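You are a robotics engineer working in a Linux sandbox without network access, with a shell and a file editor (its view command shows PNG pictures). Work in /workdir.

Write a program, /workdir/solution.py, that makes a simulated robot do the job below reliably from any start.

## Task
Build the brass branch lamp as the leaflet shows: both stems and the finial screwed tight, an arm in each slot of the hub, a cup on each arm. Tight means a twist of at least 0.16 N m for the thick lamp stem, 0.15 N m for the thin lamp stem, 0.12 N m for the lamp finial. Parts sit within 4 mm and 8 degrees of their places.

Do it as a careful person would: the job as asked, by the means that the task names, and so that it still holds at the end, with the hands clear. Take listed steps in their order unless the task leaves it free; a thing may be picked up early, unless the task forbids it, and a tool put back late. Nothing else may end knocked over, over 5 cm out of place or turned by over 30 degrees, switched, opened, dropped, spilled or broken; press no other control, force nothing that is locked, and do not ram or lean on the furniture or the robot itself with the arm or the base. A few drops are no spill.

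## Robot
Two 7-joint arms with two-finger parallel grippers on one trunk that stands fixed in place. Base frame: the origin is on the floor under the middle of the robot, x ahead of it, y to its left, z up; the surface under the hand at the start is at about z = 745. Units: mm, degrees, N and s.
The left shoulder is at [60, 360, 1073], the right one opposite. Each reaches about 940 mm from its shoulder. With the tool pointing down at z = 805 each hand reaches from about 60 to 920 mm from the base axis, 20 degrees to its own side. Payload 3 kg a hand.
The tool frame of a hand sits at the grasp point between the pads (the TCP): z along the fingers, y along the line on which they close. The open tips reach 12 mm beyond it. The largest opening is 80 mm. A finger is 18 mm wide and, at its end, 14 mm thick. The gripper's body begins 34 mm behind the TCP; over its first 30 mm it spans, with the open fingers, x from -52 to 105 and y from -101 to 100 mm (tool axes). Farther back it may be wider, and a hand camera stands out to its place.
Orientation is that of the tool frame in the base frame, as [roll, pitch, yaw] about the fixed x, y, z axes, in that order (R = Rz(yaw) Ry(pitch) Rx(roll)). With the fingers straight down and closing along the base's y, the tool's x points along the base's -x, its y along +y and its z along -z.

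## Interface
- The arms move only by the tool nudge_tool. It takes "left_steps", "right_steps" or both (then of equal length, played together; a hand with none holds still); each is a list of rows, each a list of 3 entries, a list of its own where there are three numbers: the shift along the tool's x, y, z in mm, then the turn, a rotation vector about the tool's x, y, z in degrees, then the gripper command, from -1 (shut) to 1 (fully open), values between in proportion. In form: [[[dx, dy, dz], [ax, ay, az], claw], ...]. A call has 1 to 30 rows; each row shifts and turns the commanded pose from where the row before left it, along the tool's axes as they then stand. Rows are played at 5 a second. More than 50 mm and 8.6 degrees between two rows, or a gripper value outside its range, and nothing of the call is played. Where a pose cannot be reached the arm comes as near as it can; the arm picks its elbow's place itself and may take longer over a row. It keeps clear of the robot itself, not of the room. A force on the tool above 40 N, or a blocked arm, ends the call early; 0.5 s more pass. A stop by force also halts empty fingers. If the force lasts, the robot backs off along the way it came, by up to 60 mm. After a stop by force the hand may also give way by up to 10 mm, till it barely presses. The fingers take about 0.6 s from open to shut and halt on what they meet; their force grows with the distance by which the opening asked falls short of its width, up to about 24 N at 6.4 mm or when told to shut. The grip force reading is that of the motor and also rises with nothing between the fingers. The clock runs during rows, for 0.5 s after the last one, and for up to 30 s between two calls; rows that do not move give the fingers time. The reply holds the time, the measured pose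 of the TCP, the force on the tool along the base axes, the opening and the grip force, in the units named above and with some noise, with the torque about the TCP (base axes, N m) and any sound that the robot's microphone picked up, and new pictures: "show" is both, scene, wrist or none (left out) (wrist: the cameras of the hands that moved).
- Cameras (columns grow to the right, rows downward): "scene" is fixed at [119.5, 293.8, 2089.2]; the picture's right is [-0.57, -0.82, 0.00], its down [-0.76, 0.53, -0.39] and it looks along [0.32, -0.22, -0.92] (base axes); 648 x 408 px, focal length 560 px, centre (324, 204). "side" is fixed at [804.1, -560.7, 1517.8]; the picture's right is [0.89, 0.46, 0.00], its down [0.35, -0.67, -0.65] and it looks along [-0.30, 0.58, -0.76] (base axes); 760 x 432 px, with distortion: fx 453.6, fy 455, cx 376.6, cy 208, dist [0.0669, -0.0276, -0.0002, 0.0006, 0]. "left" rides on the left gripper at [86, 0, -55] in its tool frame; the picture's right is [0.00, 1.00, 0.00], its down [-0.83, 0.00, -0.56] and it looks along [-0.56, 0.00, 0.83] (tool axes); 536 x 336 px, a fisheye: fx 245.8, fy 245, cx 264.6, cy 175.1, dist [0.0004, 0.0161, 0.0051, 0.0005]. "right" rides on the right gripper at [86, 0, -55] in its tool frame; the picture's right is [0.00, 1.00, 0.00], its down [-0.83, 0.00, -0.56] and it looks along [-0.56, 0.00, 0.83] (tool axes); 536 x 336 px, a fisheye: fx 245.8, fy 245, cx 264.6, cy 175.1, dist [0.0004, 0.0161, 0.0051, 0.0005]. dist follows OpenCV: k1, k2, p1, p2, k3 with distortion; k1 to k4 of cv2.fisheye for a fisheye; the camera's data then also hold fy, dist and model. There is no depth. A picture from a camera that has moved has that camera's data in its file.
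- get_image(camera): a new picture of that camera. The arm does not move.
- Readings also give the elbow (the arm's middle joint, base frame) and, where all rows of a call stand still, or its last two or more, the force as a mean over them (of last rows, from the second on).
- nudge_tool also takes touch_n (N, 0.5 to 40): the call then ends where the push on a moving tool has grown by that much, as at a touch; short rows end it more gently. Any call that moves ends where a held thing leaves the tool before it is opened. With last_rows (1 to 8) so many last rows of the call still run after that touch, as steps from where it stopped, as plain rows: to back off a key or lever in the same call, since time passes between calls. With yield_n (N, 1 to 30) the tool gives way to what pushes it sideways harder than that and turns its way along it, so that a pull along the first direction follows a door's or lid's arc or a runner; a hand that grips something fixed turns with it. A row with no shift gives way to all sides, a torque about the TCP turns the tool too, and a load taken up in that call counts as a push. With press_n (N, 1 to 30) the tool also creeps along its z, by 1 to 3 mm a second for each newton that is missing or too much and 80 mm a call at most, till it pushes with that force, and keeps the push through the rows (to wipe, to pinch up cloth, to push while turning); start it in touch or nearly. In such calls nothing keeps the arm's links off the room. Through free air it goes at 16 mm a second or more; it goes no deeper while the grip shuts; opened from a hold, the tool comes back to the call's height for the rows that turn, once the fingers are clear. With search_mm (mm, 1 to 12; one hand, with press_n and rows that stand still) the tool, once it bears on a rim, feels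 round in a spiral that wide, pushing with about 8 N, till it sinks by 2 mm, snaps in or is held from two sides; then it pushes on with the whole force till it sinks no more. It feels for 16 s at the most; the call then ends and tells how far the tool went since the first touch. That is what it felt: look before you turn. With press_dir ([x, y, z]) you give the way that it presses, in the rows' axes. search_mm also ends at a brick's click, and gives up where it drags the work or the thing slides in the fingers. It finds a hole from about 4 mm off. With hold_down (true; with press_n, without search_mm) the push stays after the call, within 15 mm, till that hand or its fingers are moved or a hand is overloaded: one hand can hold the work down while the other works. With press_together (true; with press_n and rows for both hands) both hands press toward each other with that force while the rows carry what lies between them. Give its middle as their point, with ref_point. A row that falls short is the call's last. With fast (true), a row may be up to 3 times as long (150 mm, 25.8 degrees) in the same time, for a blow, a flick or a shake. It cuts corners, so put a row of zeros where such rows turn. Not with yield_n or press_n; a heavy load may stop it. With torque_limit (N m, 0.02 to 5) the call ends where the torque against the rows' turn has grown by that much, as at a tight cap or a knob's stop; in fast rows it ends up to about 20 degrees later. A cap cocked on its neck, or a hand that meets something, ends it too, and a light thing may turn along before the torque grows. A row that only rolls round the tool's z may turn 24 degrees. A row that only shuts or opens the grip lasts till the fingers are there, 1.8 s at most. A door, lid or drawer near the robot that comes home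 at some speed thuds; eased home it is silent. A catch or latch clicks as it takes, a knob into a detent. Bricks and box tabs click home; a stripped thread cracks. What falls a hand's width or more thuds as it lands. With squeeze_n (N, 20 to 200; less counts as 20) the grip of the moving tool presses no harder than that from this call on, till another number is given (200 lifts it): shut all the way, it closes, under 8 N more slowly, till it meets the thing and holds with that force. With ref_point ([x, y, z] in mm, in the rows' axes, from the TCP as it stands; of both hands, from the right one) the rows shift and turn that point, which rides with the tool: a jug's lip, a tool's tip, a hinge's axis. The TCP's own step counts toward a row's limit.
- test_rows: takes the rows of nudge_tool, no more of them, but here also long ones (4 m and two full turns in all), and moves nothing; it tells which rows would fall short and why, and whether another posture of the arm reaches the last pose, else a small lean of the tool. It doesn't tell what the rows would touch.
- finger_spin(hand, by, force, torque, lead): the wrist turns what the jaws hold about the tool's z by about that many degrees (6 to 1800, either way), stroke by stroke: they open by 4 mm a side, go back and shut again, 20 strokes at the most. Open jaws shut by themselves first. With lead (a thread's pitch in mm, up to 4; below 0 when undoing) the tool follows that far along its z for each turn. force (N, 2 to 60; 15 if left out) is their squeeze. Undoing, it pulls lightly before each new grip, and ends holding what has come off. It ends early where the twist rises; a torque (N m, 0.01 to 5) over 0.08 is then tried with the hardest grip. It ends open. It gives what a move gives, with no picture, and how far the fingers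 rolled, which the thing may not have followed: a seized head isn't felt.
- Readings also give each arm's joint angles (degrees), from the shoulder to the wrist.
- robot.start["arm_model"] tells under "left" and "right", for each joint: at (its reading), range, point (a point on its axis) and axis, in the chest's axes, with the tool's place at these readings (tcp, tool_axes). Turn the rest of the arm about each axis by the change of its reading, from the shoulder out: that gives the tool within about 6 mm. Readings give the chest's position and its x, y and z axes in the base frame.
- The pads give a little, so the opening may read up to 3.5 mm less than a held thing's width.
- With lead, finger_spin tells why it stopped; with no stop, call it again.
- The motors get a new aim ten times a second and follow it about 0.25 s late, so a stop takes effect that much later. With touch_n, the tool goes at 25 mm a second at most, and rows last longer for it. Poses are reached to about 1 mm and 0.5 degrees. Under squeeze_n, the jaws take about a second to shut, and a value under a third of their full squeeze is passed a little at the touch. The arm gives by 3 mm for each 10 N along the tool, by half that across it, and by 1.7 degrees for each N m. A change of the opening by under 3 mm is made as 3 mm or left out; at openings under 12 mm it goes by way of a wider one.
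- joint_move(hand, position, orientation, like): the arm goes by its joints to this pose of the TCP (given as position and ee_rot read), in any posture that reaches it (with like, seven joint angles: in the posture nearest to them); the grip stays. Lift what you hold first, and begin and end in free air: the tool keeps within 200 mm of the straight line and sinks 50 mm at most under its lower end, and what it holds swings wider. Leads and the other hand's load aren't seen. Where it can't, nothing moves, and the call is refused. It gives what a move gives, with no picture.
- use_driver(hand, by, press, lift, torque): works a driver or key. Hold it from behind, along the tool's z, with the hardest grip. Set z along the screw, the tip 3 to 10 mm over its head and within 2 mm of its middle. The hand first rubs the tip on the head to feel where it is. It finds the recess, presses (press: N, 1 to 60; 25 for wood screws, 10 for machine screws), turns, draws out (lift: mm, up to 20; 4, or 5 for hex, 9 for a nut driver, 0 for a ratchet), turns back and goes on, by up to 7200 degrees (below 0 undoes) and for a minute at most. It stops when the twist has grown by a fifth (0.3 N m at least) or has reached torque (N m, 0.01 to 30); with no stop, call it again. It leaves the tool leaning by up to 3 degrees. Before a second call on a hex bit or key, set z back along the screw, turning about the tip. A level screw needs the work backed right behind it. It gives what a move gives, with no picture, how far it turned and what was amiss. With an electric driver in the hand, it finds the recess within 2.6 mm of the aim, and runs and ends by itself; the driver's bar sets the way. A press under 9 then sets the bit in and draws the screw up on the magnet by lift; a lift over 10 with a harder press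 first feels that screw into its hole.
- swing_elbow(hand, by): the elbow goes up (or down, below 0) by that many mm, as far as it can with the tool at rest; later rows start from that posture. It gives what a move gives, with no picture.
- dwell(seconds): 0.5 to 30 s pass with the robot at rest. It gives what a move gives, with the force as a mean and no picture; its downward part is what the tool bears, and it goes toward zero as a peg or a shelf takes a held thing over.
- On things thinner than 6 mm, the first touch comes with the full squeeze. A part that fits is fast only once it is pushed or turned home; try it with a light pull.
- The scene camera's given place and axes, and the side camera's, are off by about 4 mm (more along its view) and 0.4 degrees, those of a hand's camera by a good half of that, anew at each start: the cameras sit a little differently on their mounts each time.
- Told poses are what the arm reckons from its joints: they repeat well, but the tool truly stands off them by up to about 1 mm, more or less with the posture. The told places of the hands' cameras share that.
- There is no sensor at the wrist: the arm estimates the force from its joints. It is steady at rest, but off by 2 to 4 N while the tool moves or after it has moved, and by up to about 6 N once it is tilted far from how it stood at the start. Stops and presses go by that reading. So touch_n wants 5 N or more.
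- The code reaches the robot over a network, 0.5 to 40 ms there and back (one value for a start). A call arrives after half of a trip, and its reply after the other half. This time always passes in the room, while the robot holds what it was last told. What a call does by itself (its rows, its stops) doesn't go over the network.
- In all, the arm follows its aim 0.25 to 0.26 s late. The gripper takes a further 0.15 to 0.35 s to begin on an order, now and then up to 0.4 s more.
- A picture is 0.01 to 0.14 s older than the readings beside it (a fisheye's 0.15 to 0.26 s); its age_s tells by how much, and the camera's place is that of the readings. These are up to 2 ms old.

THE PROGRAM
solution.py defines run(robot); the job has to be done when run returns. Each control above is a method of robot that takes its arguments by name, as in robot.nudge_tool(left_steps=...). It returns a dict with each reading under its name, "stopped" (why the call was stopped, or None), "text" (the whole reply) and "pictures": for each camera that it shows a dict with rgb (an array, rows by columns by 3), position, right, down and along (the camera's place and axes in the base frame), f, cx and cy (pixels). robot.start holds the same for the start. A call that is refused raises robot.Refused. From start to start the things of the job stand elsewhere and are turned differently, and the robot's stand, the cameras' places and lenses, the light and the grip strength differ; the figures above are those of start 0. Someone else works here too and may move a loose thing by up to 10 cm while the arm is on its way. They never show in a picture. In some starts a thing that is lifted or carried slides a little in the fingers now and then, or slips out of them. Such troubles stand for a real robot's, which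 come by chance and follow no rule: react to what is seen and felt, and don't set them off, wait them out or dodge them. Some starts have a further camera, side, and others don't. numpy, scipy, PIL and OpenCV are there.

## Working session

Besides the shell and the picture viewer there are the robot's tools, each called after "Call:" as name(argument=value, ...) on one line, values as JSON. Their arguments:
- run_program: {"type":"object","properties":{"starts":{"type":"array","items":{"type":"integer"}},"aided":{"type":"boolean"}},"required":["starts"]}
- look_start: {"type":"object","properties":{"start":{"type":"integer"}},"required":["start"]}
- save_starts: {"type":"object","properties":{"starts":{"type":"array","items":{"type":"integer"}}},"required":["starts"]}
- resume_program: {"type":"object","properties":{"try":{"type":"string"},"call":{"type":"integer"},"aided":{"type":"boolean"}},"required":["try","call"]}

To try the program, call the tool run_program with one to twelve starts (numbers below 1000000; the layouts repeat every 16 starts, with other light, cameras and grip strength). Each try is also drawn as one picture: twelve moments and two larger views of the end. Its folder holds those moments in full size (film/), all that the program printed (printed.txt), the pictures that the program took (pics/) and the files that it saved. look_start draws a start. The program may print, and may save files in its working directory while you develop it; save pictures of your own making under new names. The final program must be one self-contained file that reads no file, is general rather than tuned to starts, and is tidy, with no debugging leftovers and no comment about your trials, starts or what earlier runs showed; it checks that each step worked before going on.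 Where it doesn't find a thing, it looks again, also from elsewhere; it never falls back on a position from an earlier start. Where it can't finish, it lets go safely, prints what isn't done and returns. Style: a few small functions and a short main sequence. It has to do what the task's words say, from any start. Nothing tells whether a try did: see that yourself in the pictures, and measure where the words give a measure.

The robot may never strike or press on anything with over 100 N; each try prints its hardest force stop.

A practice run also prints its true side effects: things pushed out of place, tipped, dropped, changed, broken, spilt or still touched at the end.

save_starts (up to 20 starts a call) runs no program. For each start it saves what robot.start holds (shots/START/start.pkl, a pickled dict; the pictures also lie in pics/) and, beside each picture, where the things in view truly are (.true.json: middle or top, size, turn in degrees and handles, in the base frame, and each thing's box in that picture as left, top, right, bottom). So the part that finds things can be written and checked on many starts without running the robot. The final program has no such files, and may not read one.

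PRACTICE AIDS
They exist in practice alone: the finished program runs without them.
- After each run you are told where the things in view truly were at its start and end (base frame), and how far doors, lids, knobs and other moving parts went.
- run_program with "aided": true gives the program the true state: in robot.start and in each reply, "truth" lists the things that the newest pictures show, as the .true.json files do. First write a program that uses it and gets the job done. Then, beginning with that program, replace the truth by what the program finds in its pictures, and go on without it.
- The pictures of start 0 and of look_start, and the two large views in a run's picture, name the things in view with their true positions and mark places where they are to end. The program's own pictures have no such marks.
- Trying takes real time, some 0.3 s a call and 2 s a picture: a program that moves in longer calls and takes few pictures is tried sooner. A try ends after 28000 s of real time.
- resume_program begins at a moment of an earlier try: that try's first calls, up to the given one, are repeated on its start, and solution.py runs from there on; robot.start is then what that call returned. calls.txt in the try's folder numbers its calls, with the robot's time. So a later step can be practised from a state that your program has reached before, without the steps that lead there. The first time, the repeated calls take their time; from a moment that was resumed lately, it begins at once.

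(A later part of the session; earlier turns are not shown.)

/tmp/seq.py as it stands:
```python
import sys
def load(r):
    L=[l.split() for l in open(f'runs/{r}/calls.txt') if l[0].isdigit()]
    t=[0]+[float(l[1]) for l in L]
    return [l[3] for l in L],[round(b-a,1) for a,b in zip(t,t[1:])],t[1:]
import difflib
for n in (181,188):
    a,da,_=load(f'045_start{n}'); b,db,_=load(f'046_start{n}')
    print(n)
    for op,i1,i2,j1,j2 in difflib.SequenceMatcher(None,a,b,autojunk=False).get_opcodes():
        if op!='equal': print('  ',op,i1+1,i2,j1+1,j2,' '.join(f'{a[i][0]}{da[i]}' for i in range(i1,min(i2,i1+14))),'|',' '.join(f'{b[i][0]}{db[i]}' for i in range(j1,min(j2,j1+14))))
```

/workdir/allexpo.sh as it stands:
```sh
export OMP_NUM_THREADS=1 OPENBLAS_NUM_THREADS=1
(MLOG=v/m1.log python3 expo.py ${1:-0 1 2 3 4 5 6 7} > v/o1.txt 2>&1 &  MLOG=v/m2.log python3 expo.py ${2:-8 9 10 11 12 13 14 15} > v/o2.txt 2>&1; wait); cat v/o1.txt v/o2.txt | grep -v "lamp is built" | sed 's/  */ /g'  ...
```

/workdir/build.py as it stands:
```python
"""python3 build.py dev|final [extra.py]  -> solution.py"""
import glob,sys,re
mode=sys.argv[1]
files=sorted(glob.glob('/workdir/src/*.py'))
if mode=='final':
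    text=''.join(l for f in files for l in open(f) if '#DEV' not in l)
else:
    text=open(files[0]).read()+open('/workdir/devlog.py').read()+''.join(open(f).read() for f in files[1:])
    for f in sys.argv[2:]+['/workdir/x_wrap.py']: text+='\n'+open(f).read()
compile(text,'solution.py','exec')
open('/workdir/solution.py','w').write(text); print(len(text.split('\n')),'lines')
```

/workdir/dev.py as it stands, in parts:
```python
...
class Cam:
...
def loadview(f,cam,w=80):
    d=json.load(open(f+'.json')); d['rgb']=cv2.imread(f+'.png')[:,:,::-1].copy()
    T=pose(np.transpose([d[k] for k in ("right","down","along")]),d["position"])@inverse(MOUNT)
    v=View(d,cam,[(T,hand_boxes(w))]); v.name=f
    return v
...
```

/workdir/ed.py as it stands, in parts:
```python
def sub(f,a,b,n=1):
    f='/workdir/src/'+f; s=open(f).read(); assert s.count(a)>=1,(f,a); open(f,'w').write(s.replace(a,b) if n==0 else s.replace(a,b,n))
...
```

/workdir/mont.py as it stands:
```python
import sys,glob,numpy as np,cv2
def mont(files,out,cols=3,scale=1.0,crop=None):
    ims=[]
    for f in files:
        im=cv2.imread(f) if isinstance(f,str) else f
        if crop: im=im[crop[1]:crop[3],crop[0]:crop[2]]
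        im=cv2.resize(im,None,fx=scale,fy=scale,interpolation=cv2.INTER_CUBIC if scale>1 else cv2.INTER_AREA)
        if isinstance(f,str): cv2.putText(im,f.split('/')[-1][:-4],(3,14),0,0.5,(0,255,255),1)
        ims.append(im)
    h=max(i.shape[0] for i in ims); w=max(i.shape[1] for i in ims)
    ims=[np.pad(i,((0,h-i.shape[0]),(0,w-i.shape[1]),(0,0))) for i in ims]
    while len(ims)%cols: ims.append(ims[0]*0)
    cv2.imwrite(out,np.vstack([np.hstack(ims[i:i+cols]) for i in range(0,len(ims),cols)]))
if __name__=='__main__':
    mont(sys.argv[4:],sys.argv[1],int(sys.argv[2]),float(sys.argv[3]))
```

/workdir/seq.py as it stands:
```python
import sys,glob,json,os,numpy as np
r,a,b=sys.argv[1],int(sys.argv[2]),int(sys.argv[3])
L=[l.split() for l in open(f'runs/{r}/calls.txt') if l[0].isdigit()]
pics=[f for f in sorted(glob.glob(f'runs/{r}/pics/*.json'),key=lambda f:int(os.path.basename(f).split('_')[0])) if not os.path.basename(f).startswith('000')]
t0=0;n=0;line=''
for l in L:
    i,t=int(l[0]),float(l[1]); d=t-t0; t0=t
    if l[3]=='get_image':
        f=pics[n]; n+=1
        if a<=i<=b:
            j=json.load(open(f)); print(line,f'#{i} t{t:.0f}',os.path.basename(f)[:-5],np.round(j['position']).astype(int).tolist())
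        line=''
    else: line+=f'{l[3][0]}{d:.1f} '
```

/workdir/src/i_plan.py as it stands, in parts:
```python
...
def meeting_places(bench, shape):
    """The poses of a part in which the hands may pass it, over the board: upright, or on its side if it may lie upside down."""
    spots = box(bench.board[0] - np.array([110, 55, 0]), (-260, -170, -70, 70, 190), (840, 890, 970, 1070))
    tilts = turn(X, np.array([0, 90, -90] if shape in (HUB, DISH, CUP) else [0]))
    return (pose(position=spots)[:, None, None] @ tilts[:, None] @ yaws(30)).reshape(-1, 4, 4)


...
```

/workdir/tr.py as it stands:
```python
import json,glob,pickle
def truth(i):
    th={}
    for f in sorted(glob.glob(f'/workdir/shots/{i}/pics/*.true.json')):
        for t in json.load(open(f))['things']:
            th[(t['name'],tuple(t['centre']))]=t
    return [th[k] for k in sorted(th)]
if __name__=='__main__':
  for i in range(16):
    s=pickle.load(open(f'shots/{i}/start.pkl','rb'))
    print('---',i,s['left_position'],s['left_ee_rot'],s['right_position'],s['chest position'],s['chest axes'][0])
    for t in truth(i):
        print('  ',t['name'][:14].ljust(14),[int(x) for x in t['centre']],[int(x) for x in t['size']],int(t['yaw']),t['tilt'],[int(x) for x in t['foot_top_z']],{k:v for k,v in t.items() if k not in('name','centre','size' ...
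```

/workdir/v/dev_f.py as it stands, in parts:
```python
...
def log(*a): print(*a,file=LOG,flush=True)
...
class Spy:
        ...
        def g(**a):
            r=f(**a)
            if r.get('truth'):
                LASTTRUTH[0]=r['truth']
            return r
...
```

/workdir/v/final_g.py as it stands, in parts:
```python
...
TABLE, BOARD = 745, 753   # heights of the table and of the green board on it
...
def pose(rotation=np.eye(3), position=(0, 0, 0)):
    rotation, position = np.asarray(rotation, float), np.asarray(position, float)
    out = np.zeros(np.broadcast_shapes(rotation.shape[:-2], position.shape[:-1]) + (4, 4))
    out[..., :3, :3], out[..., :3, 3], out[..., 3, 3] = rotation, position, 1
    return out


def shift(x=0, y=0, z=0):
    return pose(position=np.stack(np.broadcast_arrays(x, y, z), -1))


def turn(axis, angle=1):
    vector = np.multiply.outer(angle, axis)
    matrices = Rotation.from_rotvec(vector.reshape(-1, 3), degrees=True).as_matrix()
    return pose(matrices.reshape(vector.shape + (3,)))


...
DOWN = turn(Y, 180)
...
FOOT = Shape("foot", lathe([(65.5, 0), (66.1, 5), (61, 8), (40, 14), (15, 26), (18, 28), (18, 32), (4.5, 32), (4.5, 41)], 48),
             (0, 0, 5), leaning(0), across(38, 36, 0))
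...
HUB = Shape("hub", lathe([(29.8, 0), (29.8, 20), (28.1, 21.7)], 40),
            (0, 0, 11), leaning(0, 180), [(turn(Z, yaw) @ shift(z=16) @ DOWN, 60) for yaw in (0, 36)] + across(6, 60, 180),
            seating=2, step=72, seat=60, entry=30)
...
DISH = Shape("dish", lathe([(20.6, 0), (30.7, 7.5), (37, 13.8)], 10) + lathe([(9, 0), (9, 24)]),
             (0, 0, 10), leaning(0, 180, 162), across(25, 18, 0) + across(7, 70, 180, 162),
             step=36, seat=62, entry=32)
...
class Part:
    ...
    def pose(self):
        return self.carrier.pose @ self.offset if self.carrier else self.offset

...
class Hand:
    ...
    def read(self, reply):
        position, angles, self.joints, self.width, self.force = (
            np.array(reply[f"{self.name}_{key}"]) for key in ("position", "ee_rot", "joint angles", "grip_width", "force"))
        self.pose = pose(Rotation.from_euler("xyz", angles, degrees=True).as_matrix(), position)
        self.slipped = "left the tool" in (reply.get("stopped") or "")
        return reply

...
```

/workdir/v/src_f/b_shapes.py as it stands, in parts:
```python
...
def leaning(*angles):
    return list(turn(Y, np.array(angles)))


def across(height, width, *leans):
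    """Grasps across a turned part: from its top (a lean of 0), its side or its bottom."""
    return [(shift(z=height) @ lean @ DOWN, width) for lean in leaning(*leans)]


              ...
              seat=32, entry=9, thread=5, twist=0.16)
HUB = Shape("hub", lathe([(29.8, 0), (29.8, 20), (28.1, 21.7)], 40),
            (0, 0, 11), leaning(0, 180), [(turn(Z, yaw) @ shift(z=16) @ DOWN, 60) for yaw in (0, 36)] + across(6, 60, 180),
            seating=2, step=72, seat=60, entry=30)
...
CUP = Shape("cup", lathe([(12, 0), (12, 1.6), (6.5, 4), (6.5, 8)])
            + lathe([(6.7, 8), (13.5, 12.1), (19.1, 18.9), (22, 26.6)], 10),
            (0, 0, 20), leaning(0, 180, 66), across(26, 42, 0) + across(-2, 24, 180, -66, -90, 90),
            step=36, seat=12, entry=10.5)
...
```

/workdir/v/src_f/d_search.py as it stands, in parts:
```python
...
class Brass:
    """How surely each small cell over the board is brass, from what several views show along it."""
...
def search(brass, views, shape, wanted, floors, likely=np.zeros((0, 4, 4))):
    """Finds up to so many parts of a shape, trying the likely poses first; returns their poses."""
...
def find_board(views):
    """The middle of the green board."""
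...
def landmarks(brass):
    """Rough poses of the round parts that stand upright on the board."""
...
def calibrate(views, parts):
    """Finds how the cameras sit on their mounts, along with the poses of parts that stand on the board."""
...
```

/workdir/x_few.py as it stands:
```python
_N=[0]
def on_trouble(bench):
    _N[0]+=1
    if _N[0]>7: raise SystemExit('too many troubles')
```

```bash
cd /workdir; P=runs/060_start222/pics; python3 seq.py 060_start222 135 262 | grep "#" | sed 's/.*#/#/' | tr '\n' ';' | cut -c1-1800; python3 mont.py v/hub222.png 3 0.9 $P/092_right.png $P/098_right.png $P/106_right.png $P/107_left.png $P/114_right.png $P/120_left.png $P/126_left.png $P/139_left.png $P/140_right.png
```

```text
#139 t327 165_right [626, -170, 838];#140 t327 166_left [646, -115, 1009];#144 t334 170_left [678, 138, 1047];#147 t340 174_right [656, -169, 925];#149 t344 176_right [656, -169, 925];#152 t347 179_right [656, -169, 925];#163 t477 192_left [512, 483, 892];#168 t485 197_left [512, 483, 868];#170 t488 199_left [678, 138, 1090];#172 t492 202_right [770, -104, 1010];#174 t497 204_right [770, -104, 1010];#175 t498 205_right [770, -104, 1010];#176 t498 206_left [675, 79, 1045];#179 t502 209_right [770, -104, 1010];#180 t503 210_right [770, -104, 1010];#181 t504 211_left [677, 77, 1033];#185 t510 215_left [678, 77, 1005];#186 t511 216_right [770, -104, 1010];#191 t519 222_right [765, -284, 883];#196 t527 227_right [767, -282, 856];#202 t538 233_right [596, -117, 887];#203 t539 234_left [644, -112, 1116];#209 t547 241_right [626, -169, 888];#210 t548 242_left [644, -113, 1055];#213 t552 245_left [677, 141, 1095];#216 t558 248_right [656, -170, 1011];#218 t562 250_right [656, -170, 1011];#221 t565 253_right [656, -170, 1011];#234 t747 269_left [508, 220, 1008];#237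 t754 272_right [508, -64, 1007];#240 t763 275_left [425, 46, 891];#245 t771 280_left [443, 46, 868];#252 t793 288_left [466, -18, 980];#253 t794 289_right [652, -212, 1037];#259 t802 295_left [414, -48, 980];#260 t802 296_right [626, -160, 1046];
```

View /workdir/v/hub222.png

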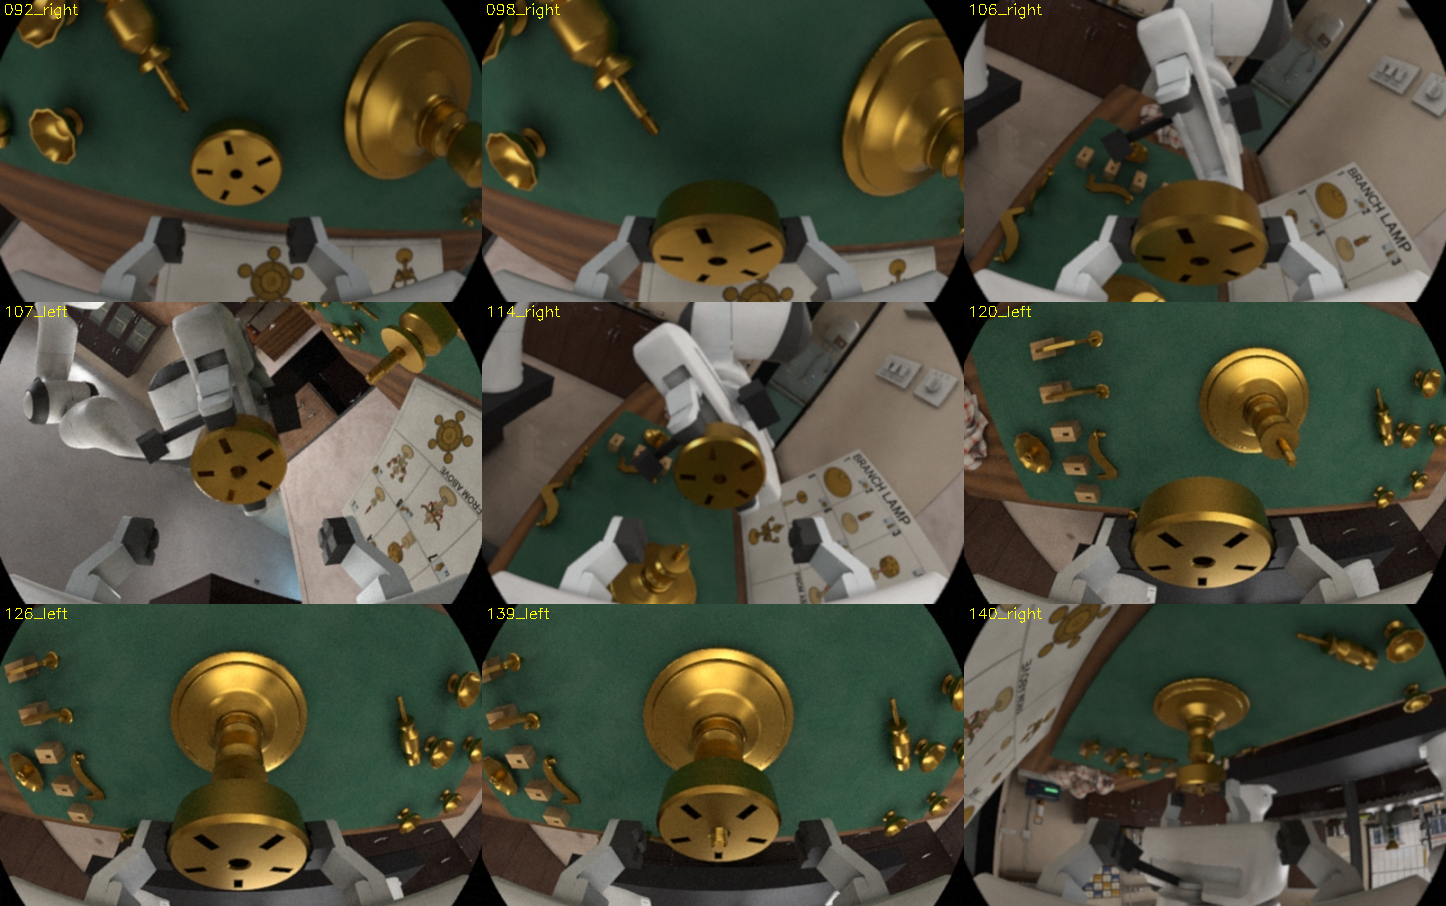

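```bash
cd /workdir; cat src/d_search.py | sed -n 60,148p; sed -n '/^class Outline/,/^class Shape/p' src/b_shapes.py; sed -n '/^def fit/,$p' src/c_vision.py
```

```text
FLAT, ASKEW = [6, 6, 0.3, 0.3, 0.3, 15], [6, 6, 4, 7, 7, 15]


def fit_resting(shape, guess, views):
    """Fits a part that rests flat, or else one that leans on something."""
    best = fit(shape, guess, views, FLAT)
    if 0.3 < best.support < 0.85:
        askew = fit(shape, best.pose, views, ASKEW)
        best = max(best, askew._replace(merit=0.85 * askew.merit), key=lambda result: result.merit)
    return best


def search(brass, views, shape, wanted, floors, likely=np.zeros((0, 4, 4))):
    """Finds up to so many parts of a shape, trying the likely poses first; returns their poses."""
    matches = [brass.match(shape, attitude, floor) for attitude in shape.rests for floor in floors]
    scores, poses = (np.concatenate(column) for column in zip((np.full(len(likely), 9), likely), *matches))
    favour = np.where(poses[:, 2, 2] > 0.999, 1.1, 1)
    scores, middles, found = scores * favour, apply(poses, shape.middle), []
    for _ in range(wanted + len(likely) + 4):
        scores *= brass.free[brass.columns(apply(poses, shape.core))]
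        if len(found) == wanted or not scores.any():
            break
        near = np.flatnonzero((norm(middles - middles[scores.argmax()]) < 16) & (scores > 0.65 * scores.max()))
        top = scores.max()   #DEV
        fits = []
        while len(fits) < 8 and scores[near].any():
            best = near[scores[near].argmax()]
            result = fit_resting(shape, poses[best], views)
            fits.append(result._replace(merit=result.merit * favour[best]))
            distance, angle = gap(poses[near], poses[best])
            scores[near[(distance < 12) & (angle < 10)]] = 0
        best = max(fits, key=lambda result: result.merit)
        search.log.append((shape, best.pose, [round(float(f[1]), 2) for f in fits], top))  #DEV
        if best.support > 0.6 and brass.claim(shape, best.pose):
            found.append(best.pose)
    return found
search.log = []  #DEV


def find_board(views):
    """The middle of the green board."""
    xs, ys = np.arange(200, 1100, 2.0), np.arange(-700, 800, 2.0)
    grid = np.stack(np.broadcast_arrays(xs[:, None], ys, BOARD), -1)
    votes = np.zeros(grid.shape[:2], np.float32)
    for view in views:
        red, green, blue = cv2.split(view.layers[..., :3])
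        baize = (green > 1.25 * red + 3) & (green > 1.1 * blue)
        votes += sample(np.float32(np.where(baize, 1, -1) * view.open), view.project(grid))
    cover = cv2.blur(np.clip(votes, -1, 1), (401, 161), borderType=cv2.BORDER_CONSTANT)
    row, column = np.unravel_index(cover.argmax(), cover.shape)
    return np.array([xs[row], ys[column]])


def landmarks(brass):
    """Rough poses of the round parts that stand upright on the board."""
    found = []
    for shape in (FOOT, DISH, HUB, THICK, CUP):
        scores, poses = brass.match(shape, np.eye(4), BOARD)
        for _ in range(KIT[shape]):
            if scores.max(initial=0) > 0.5:
                found.append((shape, poses[scores.argmax()]))
                brass.claim(*found[-1])
                scores *= norm(poses[:, :2, 3] - found[-1][1][:2, 3]) > 35
    return found


def calibrate(views, parts):
    """Finds how the cameras sit on their mounts, along with the poses of parts that stand on the board."""
    hands = list(dict.fromkeys(view.hand for view in views))
    prior = np.diag(np.array([3, 3, 4, 0.4, 0.4, 0.4] * len(hands) + [9, 9, 0.1, 0.1, 0.1, 20] * len(parts)) ** -2.0)
    change = np.zeros((len(hands) + len(parts), 6))
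    for reach in (14, 12, 10, 8, 6, 4, 3, 3):
        normal, pull = prior.copy(), -prior @ change.ravel()
        for number, (shape, place) in enumerate(parts, len(hands)):
            place = shift(*change[number, :3]) @ place @ turn(change[number, 3:])
            for view in views:
                errors, slopes, points, good, seen = measure(view, shape, place, reach)
                if reach < 5 and good < 0.5 * seen:
                    continue
                rows = np.zeros((len(errors),) + change.shape)
                rows[:, number] = change_slopes(slopes, points, pose(position=place[:3, 3]))
                rows[:, hands.index(view.hand)] = -change_slopes(slopes, points, view.frame)
                rows = rows.reshape(len(errors), change.size)
                normal += rows.T @ rows
                pull += rows.T @ errors
        change += np.linalg.solve(normal, pull).reshape(-1, 6)
        for hand, error in zip(hands, change):
            hand.camera_error = changed(error)
    return change  #DEV
class Outline:
    """Convex pieces, as a camera sees them: brass, or dark on brass."""

    def __init__(self, pieces, dark=False):
        self.pieces, self.dark, self.corners = pieces, dark, np.vstack(pieces)
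        ends = np.cumsum([len(piece) for piece in pieces])
        self.spans = list(zip([0, *ends], ends))
        self.middle = (self.corners.min(0) + self.corners.max(0)) / 2
        self.outlines = [self]


class Shape(Outline):
def fit(shape, guess, views, doubt, pivot=None, start=np.zeros(6), reaches=(8, 6, 5, 4, 3, 3)):
    """Fits a shape to the views; doubt is the uncertainty of the guess along and about the axes of the pivot."""
    pivot = pose(position=apply(guess, shape.middle)) if pivot is None else pivot
    prior, change = np.diag(np.array([*doubt, 0.3]) ** -2), start   # the last unknown is by how much the shape looks too fat
    for reach in reaches:
        place = pivot @ changed(change) @ inverse(pivot) @ guess
        errors, slopes, points, good, seen = zip(*[measure(view, outline, place, reach)
                                                   for view in views for outline in shape.outlines])
        slopes = np.vstack(slopes)
        slopes = np.c_[change_slopes(slopes, np.vstack(points), pivot @ shift(*change[:3])), norm(slopes)]
        pull = slopes.T @ np.concatenate(errors) - prior[:, :6] @ change
        change = change + np.linalg.solve(slopes.T @ slopes + prior, pull)[:6]
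    return Fit(pivot @ changed(change) @ inverse(pivot) @ guess, sum(good) / (sum(seen) + 12), 2 * sum(good) - sum(seen))


def locate(shape, guess, views, doubt, pivot=None, starts=24):
    """Like fit, but where the outline matches badly it also starts from poses round the guess."""
    best = fit(shape, guess, views, doubt, pivot)
    for start in np.random.default_rng(0).uniform(-2.5, 2.5, (starts, 6)) * doubt:
        if best.support > 0.72:
            break
        other = fit(shape, guess, views, doubt, pivot, start)
        best = other if other.merit > best.merit + 5 else best
    return best
```

```bash
cd /workdir; echo "surveys of hub:" $(cat runs/*/log.txt | grep -c "survey hub"); grep "survey hub" runs/*/log.txt | grep -E "tilt 1[0-9][0-9]\.[0-9]( |$)" | cut -c1-140 | head; python3 - <<'E'
import glob,re,subprocess
# pictures taken between the first and the second screwing in the runs without logs
for r in ('045','055','060'):
    out=[]
    for d in sorted(glob.glob(f'/workdir/runs/{r}_start*')):
        L=open(d+'/calls.txt').read().split('\n'); s=[i for i,l in enumerate(L) if 'finger_spin' in l]
        a,b=next((a,b) for a,b in zip(s,s[1:]) if b-a>20)
        out.append('%s:%d'%(d[-3:],sum('get_image' in l for l in L[a:b])))
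    print(r,' '.join(out))
E
cat x_survey.py | head -30; cat dev.py | head -40; head -c 600 runs/060_start222/calls.txt
```

```text
surveys of hub: 250
045 180:16 181:20 182:20 183:20 184:24 185:29 186:20 187:12 188:24 189:20 190:20 191:20
055 196:20 197:20 198:20 199:20 200:20 201:20 202:20 203:12 204:20 205:20 206:26 207:20
060 212:25 213:24 214:24 215:24 216:20 217:20 218:20 219:21 220:20 221:20 222:24 223:20
def build_column(bench):
    checkpoint(bench); print(len(bench.lamp),len(bench.loose)); raise SystemExit
import glob,json,pickle,sys,os
def source(last='z'):
    return ''.join(open(f).read() for f in sorted(glob.glob('/workdir/src/*.py')) if os.path.basename(f)[0]<=last)
exec(compile(source(os.environ.get('LAST','z')),'<src>','exec'))
LOGNAME=os.environ.get('LOGNAME_','/dev/stdout'); exec(open('/workdir/devlog.py').read())
from tr import truth
from mont import mont
np.set_printoptions(precision=2,suppress=True,linewidth=170)
class Cam:
    def __init__(s,e=None): s.camera_error=np.eye(4) if e is None else changed(np.array(e))
def loadview(f,cam,w=80):
    d=json.load(open(f+'.json')); d['rgb']=cv2.imread(f+'.png')[:,:,::-1].copy()
    T=pose(np.transpose([d[k] for k in ("right","down","along")]),d["position"])@inverse(MOUNT)
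    v=View(d,cam,[(T,hand_boxes(w))]); v.name=f
    return v
def draw(v,items,s=3,roi=None,reach=3):
    im=cv2.resize((255*(np.clip(v.layers[...,2::-1],0,255)/255)**.7*(0.6+0.4*v.open[...,None])).astype('uint8'),None,fx=s,fy=s,interpolation=cv2.INTER_CUBIC)
    for sh,T in items:
        if not measure(v,sh,T,reach)[0].size: continue
        px,n,e,w=measure.last
        for p,nn,ee,ww in zip(px,n,e,w):
            cv2.circle(im,tuple(np.rint((p+.5)*s-.5).astype(int)),1 if s>2 else 0,(255,255,0) if ww>0 and abs(ee)<1.3 else (0,0,255),-1)
    if roi is not None:
        c=np.rint(v.project(np.array(roi[0],float))*s).astype(int); h=roi[1]
        im=np.pad(im,((1000,1000),(1000,1000),(0,0)))[c[1]+1000-h:c[1]+1000+h,c[0]+1000-h:c[0]+1000+h]
    return im
def dataset(s):
    cams={'left':Cam(),'right':Cam()}
    vs={n:[loadview(f[:-4],cams[n]) for f in sorted(glob.glob(f'runs/010_start{s}/pics/0*_{n}.png'))[1:9]] for n in cams}
    b=[float(x) for x in open(f'runs/010_start{s}/printed.txt').readline().split()[-2:]]
    return cams,vs,np.array(b)
def tmatch(s,k,c):
    k=k.split()[0]
    ts=[t for t in truth(s%16) if k in t['name'].replace('lamp ','').split()]
    if not ts: return None
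    return min(ts,key=lambda t:norm(np.array(t['centre'])-c))
1 1.1 s nudge_tool
2 2.0 s nudge_tool
3 3.3 s joint_move
4 3.6 s get_image
5 5.0 s joint_move
6 5.3 s get_image
7 7.7 s joint_move
8 8.0 s get_image
9 10.2 s joint_move
10 10.5 s get_image
11 13.8 s joint_move
12 14.1 s get_image
13 19.4 s joint_move
14 19.7 s get_image
15 21.4 s joint_move
16 23.8 s joint_move
17 24.1 s get_image
18 26.2 s joint_move
19 26.6 s get_image
20 28.9 s joint_move
21 29.2 s get_image
22 30.7 s joint_move
23 31.1 s get_image
24 34.6 s joint_move
25 35.0 s get_image
26 40.1 s joint_move
27 40.4 s get_image
28 50.8 s joint_move
29 53.4 s joint_move
30 53.7 s get_image
```

```bash
cd /workdir; sed -n 1,58p src/d_search.py; cat > t35.py <<'E'
import os; os.environ['LOGNAME_']='/dev/null'
exec(open('dev.py').read())
def load(run):
    cams={'left':Cam(),'right':Cam()}
    fs=[f[:-4] for f in sorted(glob.glob(f'runs/{run}/pics/*.png')) if not os.path.basename(f).startswith('000')][:12]
    vs=[loadview(f,cams[f.split('_')[-1]]) for f in fs]
    views=vs[:4]+vs[6:10]; board=find_board(views)
    calibrate(vs,landmarks(Brass(views,board))); board=find_board(views)
    return cams,views,board
if __name__=='__main__':
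    cams,views,board=load('060_start222')
    brass=Brass(views,board); search(brass,views,FOOT,1,[BOARD]); search(brass,views,DISH,1,[BOARD])
    old=fit_resting
    def fit_resting(s,g,v):
        r=old(s,g,v); print(g[:3,3],'up',g[2,2].round(),'yaw %.0f'%np.degrees(np.arctan2(g[1,0],g[0,0])),'->',r.pose[:3,3],'yaw %.0f'%np.degrees(np.arctan2(r.pose[1,0],r.pose[0,0])),round(r.support,2),r.merit); return r
    print(search(brass,views,HUB,1,[BOARD]))
E
python3 t35.py; sed -n '/^def measure/,/^def change_slopes/p' src/c_vision.py
```

```text
# ---------------------------------------------------------------- finding the parts

class Brass:
    """How surely each small cell over the board is brass, from what several views show along it."""

    CELL = np.array([2.0, 2.0, 4.0])

    def __init__(self, views, board):
        self.origin = np.r_[board - [300, 600], TABLE - 4]
        size = (300, 600, 29)
        axes = [self.origin[i] + 2 * (np.arange(0, size[i], 4) + 1.5) for i in (0, 1)]
        coarse = np.stack(np.meshgrid(self.origin[2] + 4 * np.arange(size[2]), *axes, indexing="ij"), -1)
        total, count = np.zeros((2, size[2], size[0], size[1]), np.float32)
        for view in views:
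            brass = cv2.dilate(view.layers[..., BRASS], np.ones((2, 2))) * view.open
            layers = np.dstack([brass, view.open]).astype(np.float32)
            for level, pixels in enumerate(view.project(coarse[..., [1, 2, 0]]).astype(np.float32)):
                seen = sample(layers, cv2.resize(pixels, None, fx=4, fy=4))
                total[level] += seen[..., 0]
                count[level] += seen[..., 1]
        self.cells = np.ascontiguousarray(np.moveaxis((total / np.maximum(count, 2)) ** 2, 0, 2))
        self.free = np.zeros(size[:2], bool)
        self.free[45:240, 45:-45] = True

    def index(self, offsets):
        return np.rint(offsets / self.CELL).astype(int) @ (np.array(self.cells.strides) // 4)

    def columns(self, points):
        return tuple(np.rint((points[:, :2] - self.origin[:2]) / 2).astype(int).T)

    def claim(self, shape, place):
        """Marks the brass of a part as explained; tells whether the part is a new one."""
        columns = self.columns(apply(place, shape.cloud))
        if self.free[columns].mean() < 0.5:
            return False
        for x, y in zip(*columns):
            self.free[max(x - 1, 0):x + 2, max(y - 1, 0):y + 2] = False
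        return True

    def match(self, shape, attitude, floor):
        """Scores and poses of a part that rests in this way, one for each place where it might."""
        core = apply(attitude, shape.core)
        points = apply(attitude, shape.cloud) - core
        around = np.vstack(apply(yaws(45), 5 * X)[:, None] + points)
        around = around[cKDTree(points[:, :2]).query(around[:, :2])[0] > 4.3]
        turns = turn(Z, np.arange(0, shape.step if abs(attitude[2, 2]) > 0.9999 else 360, 8))
        inner, outer = (self.index(apply(turns, np.random.default_rng(0).choice(p, 70))) for p in (points, around))
        height = floor - points[:, 2].min()
        cells = np.argwhere((self.cells[:, :, round((height - self.origin[2]) / 4)] > 0.4) & self.free)
        spots = np.c_[cells * 2 + self.origin[:2], np.full(len(cells), height)]
        flat, anchors = self.cells.ravel(), self.index(spots - self.origin)[:, None]
        spot, yaw = np.nonzero(flat[anchors[..., None] + inner[:, :12]].mean(2) > 0.45)
        scores = flat[anchors[spot] + inner[yaw]].mean(1) - flat[anchors[spot] + outer[yaw]].mean(1)
        keep = scores > 0.25
        return scores[keep], pose(position=spots[spot[keep]]) @ turns[yaw[keep]] @ shift(*-core) @ attitude

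[662. -44. 753.] up 1.0 yaw 48 -> [662.51 -45.17 753.26] yaw 61 0.75 353
[662. -44. 753.] up 1.0 yaw 64 -> [662.51 -45.17 753.27] yaw 61 0.75 359
[664. -44. 753.] up 1.0 yaw 32 -> [662.5  -45.14 753.27] yaw 61 0.75 355
[662. -44. 753.] up 1.0 yaw 8 -> [662.51 -45.16 753.27] yaw -11 0.75 353
[662.  -44.  774.7] up -1.0 yaw -164 -> [662.23 -45.09 774.16] yaw -168 0.94 388
[664.  -44.  774.7] up -1.0 yaw -148 -> [662.22 -45.1  774.16] yaw -150 0.94 392
[664.  -44.  774.7] up -1.0 yaw -116 -> [662.21 -45.08 774.17] yaw -116 0.94 390
[664.  -44.  774.7] up -1.0 yaw -132 -> [662.2  -45.09 774.18] yaw -135 0.94 390
[array([[  0.49,  -0.87,  -0.  , 662.51],
       [  0.87,   0.49,   0.  , -45.17],
       [  0.  ,  -0.  ,   1.  , 753.27],
       [  0.  ,   0.  ,   0.  ,   1.  ]])]
def measure(view, shape, place, reach):
    """Weighted errors along an outline, their slopes and points, and how many points match and how many should."""
    local, normals = rim(view, shape, place)
    if not len(local) or shape.dark and apply(inverse(place), view.frame[:3, 3])[2] < 50:
        return np.zeros(0), np.zeros((0, 3)), np.zeros((0, 3)), 0, 0
    points = apply(place, local)
    pixels = view.project(points + np.vstack([np.zeros(3), 0.1 * np.eye(3)])[:, None])
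    error, plain, hidden = find_edges(view, pixels[0], normals, reach, shape.dark)
    weight = plain / np.sqrt(1 + (error / (0.22 * reach)) ** 2) / (0.4 + 0.2 * reach)
    weight *= np.clip(2.4 - 2 * np.abs(error) / reach, 0, 1)
    slopes = ((pixels[1:] - pixels[0]) * normals).sum(2).T / 0.1
    good = plain & (np.abs(error) < 1.3)
    measure.last = pixels[0], normals, error, weight   #DEV
    return weight * error, weight[:, None] * slopes, points, good.sum(), (good | ~hidden).sum()


def change_slopes(slopes, points, frame):
```

```bash
cd /workdir; cp -r src v/src_g; for m in 1 2; do grep -h "^pick\|^handover\|^put down\|^seat" v/m$m.log; done | sed 's/ cost.*//; s/ \[.*//' > v/plan_before.txt; cat > /tmp/e91.py <<'E'
from ed import *
sub('b_shapes.py',"""(0, 0, 11), leaning(0, 180), [(turn(Z, yaw) @ shift(z=16) @ DOWN, 60) for yaw in (0, 36)] + across(6, 60, 180),""",
"""(0, 0, 11), leaning(0), [(turn(Z, yaw) @ shift(z=16) @ DOWN, 60) for yaw in (0, 36)],""")
sub('b_shapes.py',"""(28.1, 21.7)], 40),
""","""(28.1, 21.7)], 40),   # its slots go through, so both faces look alike
""")
sub('i_plan.py',"if shape in (HUB, DISH, CUP) else [0]","if shape in (DISH, CUP) else [0]")
E
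PYTHONPATH=. python3 /tmp/e91.py; sed -n '/^def leaning/,/^$/p' src/b_shapes.py; cat > t36.py <<'E'
exec(open('t35.py').read().split("if __name__")[0])
for d in sys.argv[1:]:
    run=d.split('/')[-1]; cams,views,board=load(run)
    brass=Brass(views,board); search(brass,views,FOOT,1,[BOARD]); search(brass,views,DISH,1,[BOARD])
    r=search(brass,views,HUB,1,[BOARD]); print(run,[p[:3,3].round() for p in r],'support',max(search.log[-1][2]),flush=True)
E
export OMP_NUM_THREADS=1 OPENBLAS_NUM_THREADS=1; (timeout 100 python3 t36.py runs/060_start* > /tmp/a.txt & timeout 100 python3 t36.py runs/055_start* > /tmp/b.txt; wait); cat /tmp/a.txt /tmp/b.txt
```

```text
def leaning(*angles):
    return list(turn(Y, np.array(angles)))

060_start212 [array([597., -62., 753.])] support 0.91
060_start213 [array([600., -84., 753.])] support 0.89
060_start214 [array([ 651., -122.,  753.])] support 0.9
060_start215 [array([707., -80., 753.])] support 0.89
060_start216 [array([ 705., -218.,  753.])] support 0.84
060_start217 [array([ 741., -142.,  753.])] support 0.83
060_start218 [array([ 603., -134.,  753.])] support 0.9
060_start219 [array([ 718., -153.,  753.])] support 0.84
060_start220 [array([592., -41., 753.])] support 0.88
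060_start221 [array([625.,  -1., 753.])] support 0.92
060_start222 [array([663., -45., 753.])] support 0.75
060_start223 [array([ 585., -103.,  753.])] support 0.95
055_start196 [array([597., -61., 753.])] support 0.89
055_start197 [array([599., -84., 754.])] support 0.86
055_start198 [array([ 650., -121.,  753.])] support 0.87
055_start199 [array([707., -79., 754.])] support 0.91
055_start200 [array([ 705., -218.,  753.])] support 0.83
055_start201 [array([ 741., -142.,  753.])] support 0.81
055_start202 [array([ 604., -135.,  753.])] support 0.82
055_start203 [array([ 718., -152.,  753.])] support 0.86
055_start204 [array([592., -41., 753.])] support 0.91
055_start205 [array([625.,  -1., 753.])] support 0.87
055_start206 [array([663., -46., 753.])] support 0.74
055_start207 [array([ 585., -103.,  753.])] support 0.92
```

```bash
cd /workdir; python3 build.py dev x_few.py; timeout 560 bash allexpo.sh | grep -v "^ sim\|t/run"; grep -c TROUBLE v/m1.log v/m2.log; for m in 1 2; do grep -h "^pick\|^handover\|^put down\|^seat" v/m$m.log; done | sed 's/ cost.*//; s/ \[.*//' > v/plan_after.txt; diff v/plan_before.txt v/plan_after.txt | head -20; python3 build.py final; python3 lint.py; cp solution.py v/final_h.py; diff v/final_g.py solution.py
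```

```text
1941 lines
v/o1.txt:8
v/o2.txt:8
[68, 65, 57, 60, 57, 57, 53, 74, 54, 66, 43, 65, 52, 50, 56, 54]
v/m1.log:0
v/m2.log:0
1838 lines
long fn travel 35
long fn fetch 29
0 triple blanks
181,182c181,182
< HUB = Shape("hub", lathe([(29.8, 0), (29.8, 20), (28.1, 21.7)], 40),
<             (0, 0, 11), leaning(0, 180), [(turn(Z, yaw) @ shift(z=16) @ DOWN, 60) for yaw in (0, 36)] + across(6, 60, 180),
---
> HUB = Shape("hub", lathe([(29.8, 0), (29.8, 20), (28.1, 21.7)], 40),   # its slots go through, so both faces look alike
>             (0, 0, 11), leaning(0), [(turn(Z, yaw) @ shift(z=16) @ DOWN, 60) for yaw in (0, 36)],
1044c1044
<     tilts = turn(X, np.array([0, 90, -90] if shape in (HUB, DISH, CUP) else [0]))
---
>     tilts = turn(X, np.array([0, 90, -90] if shape in (DISH, CUP) else [0]))
```

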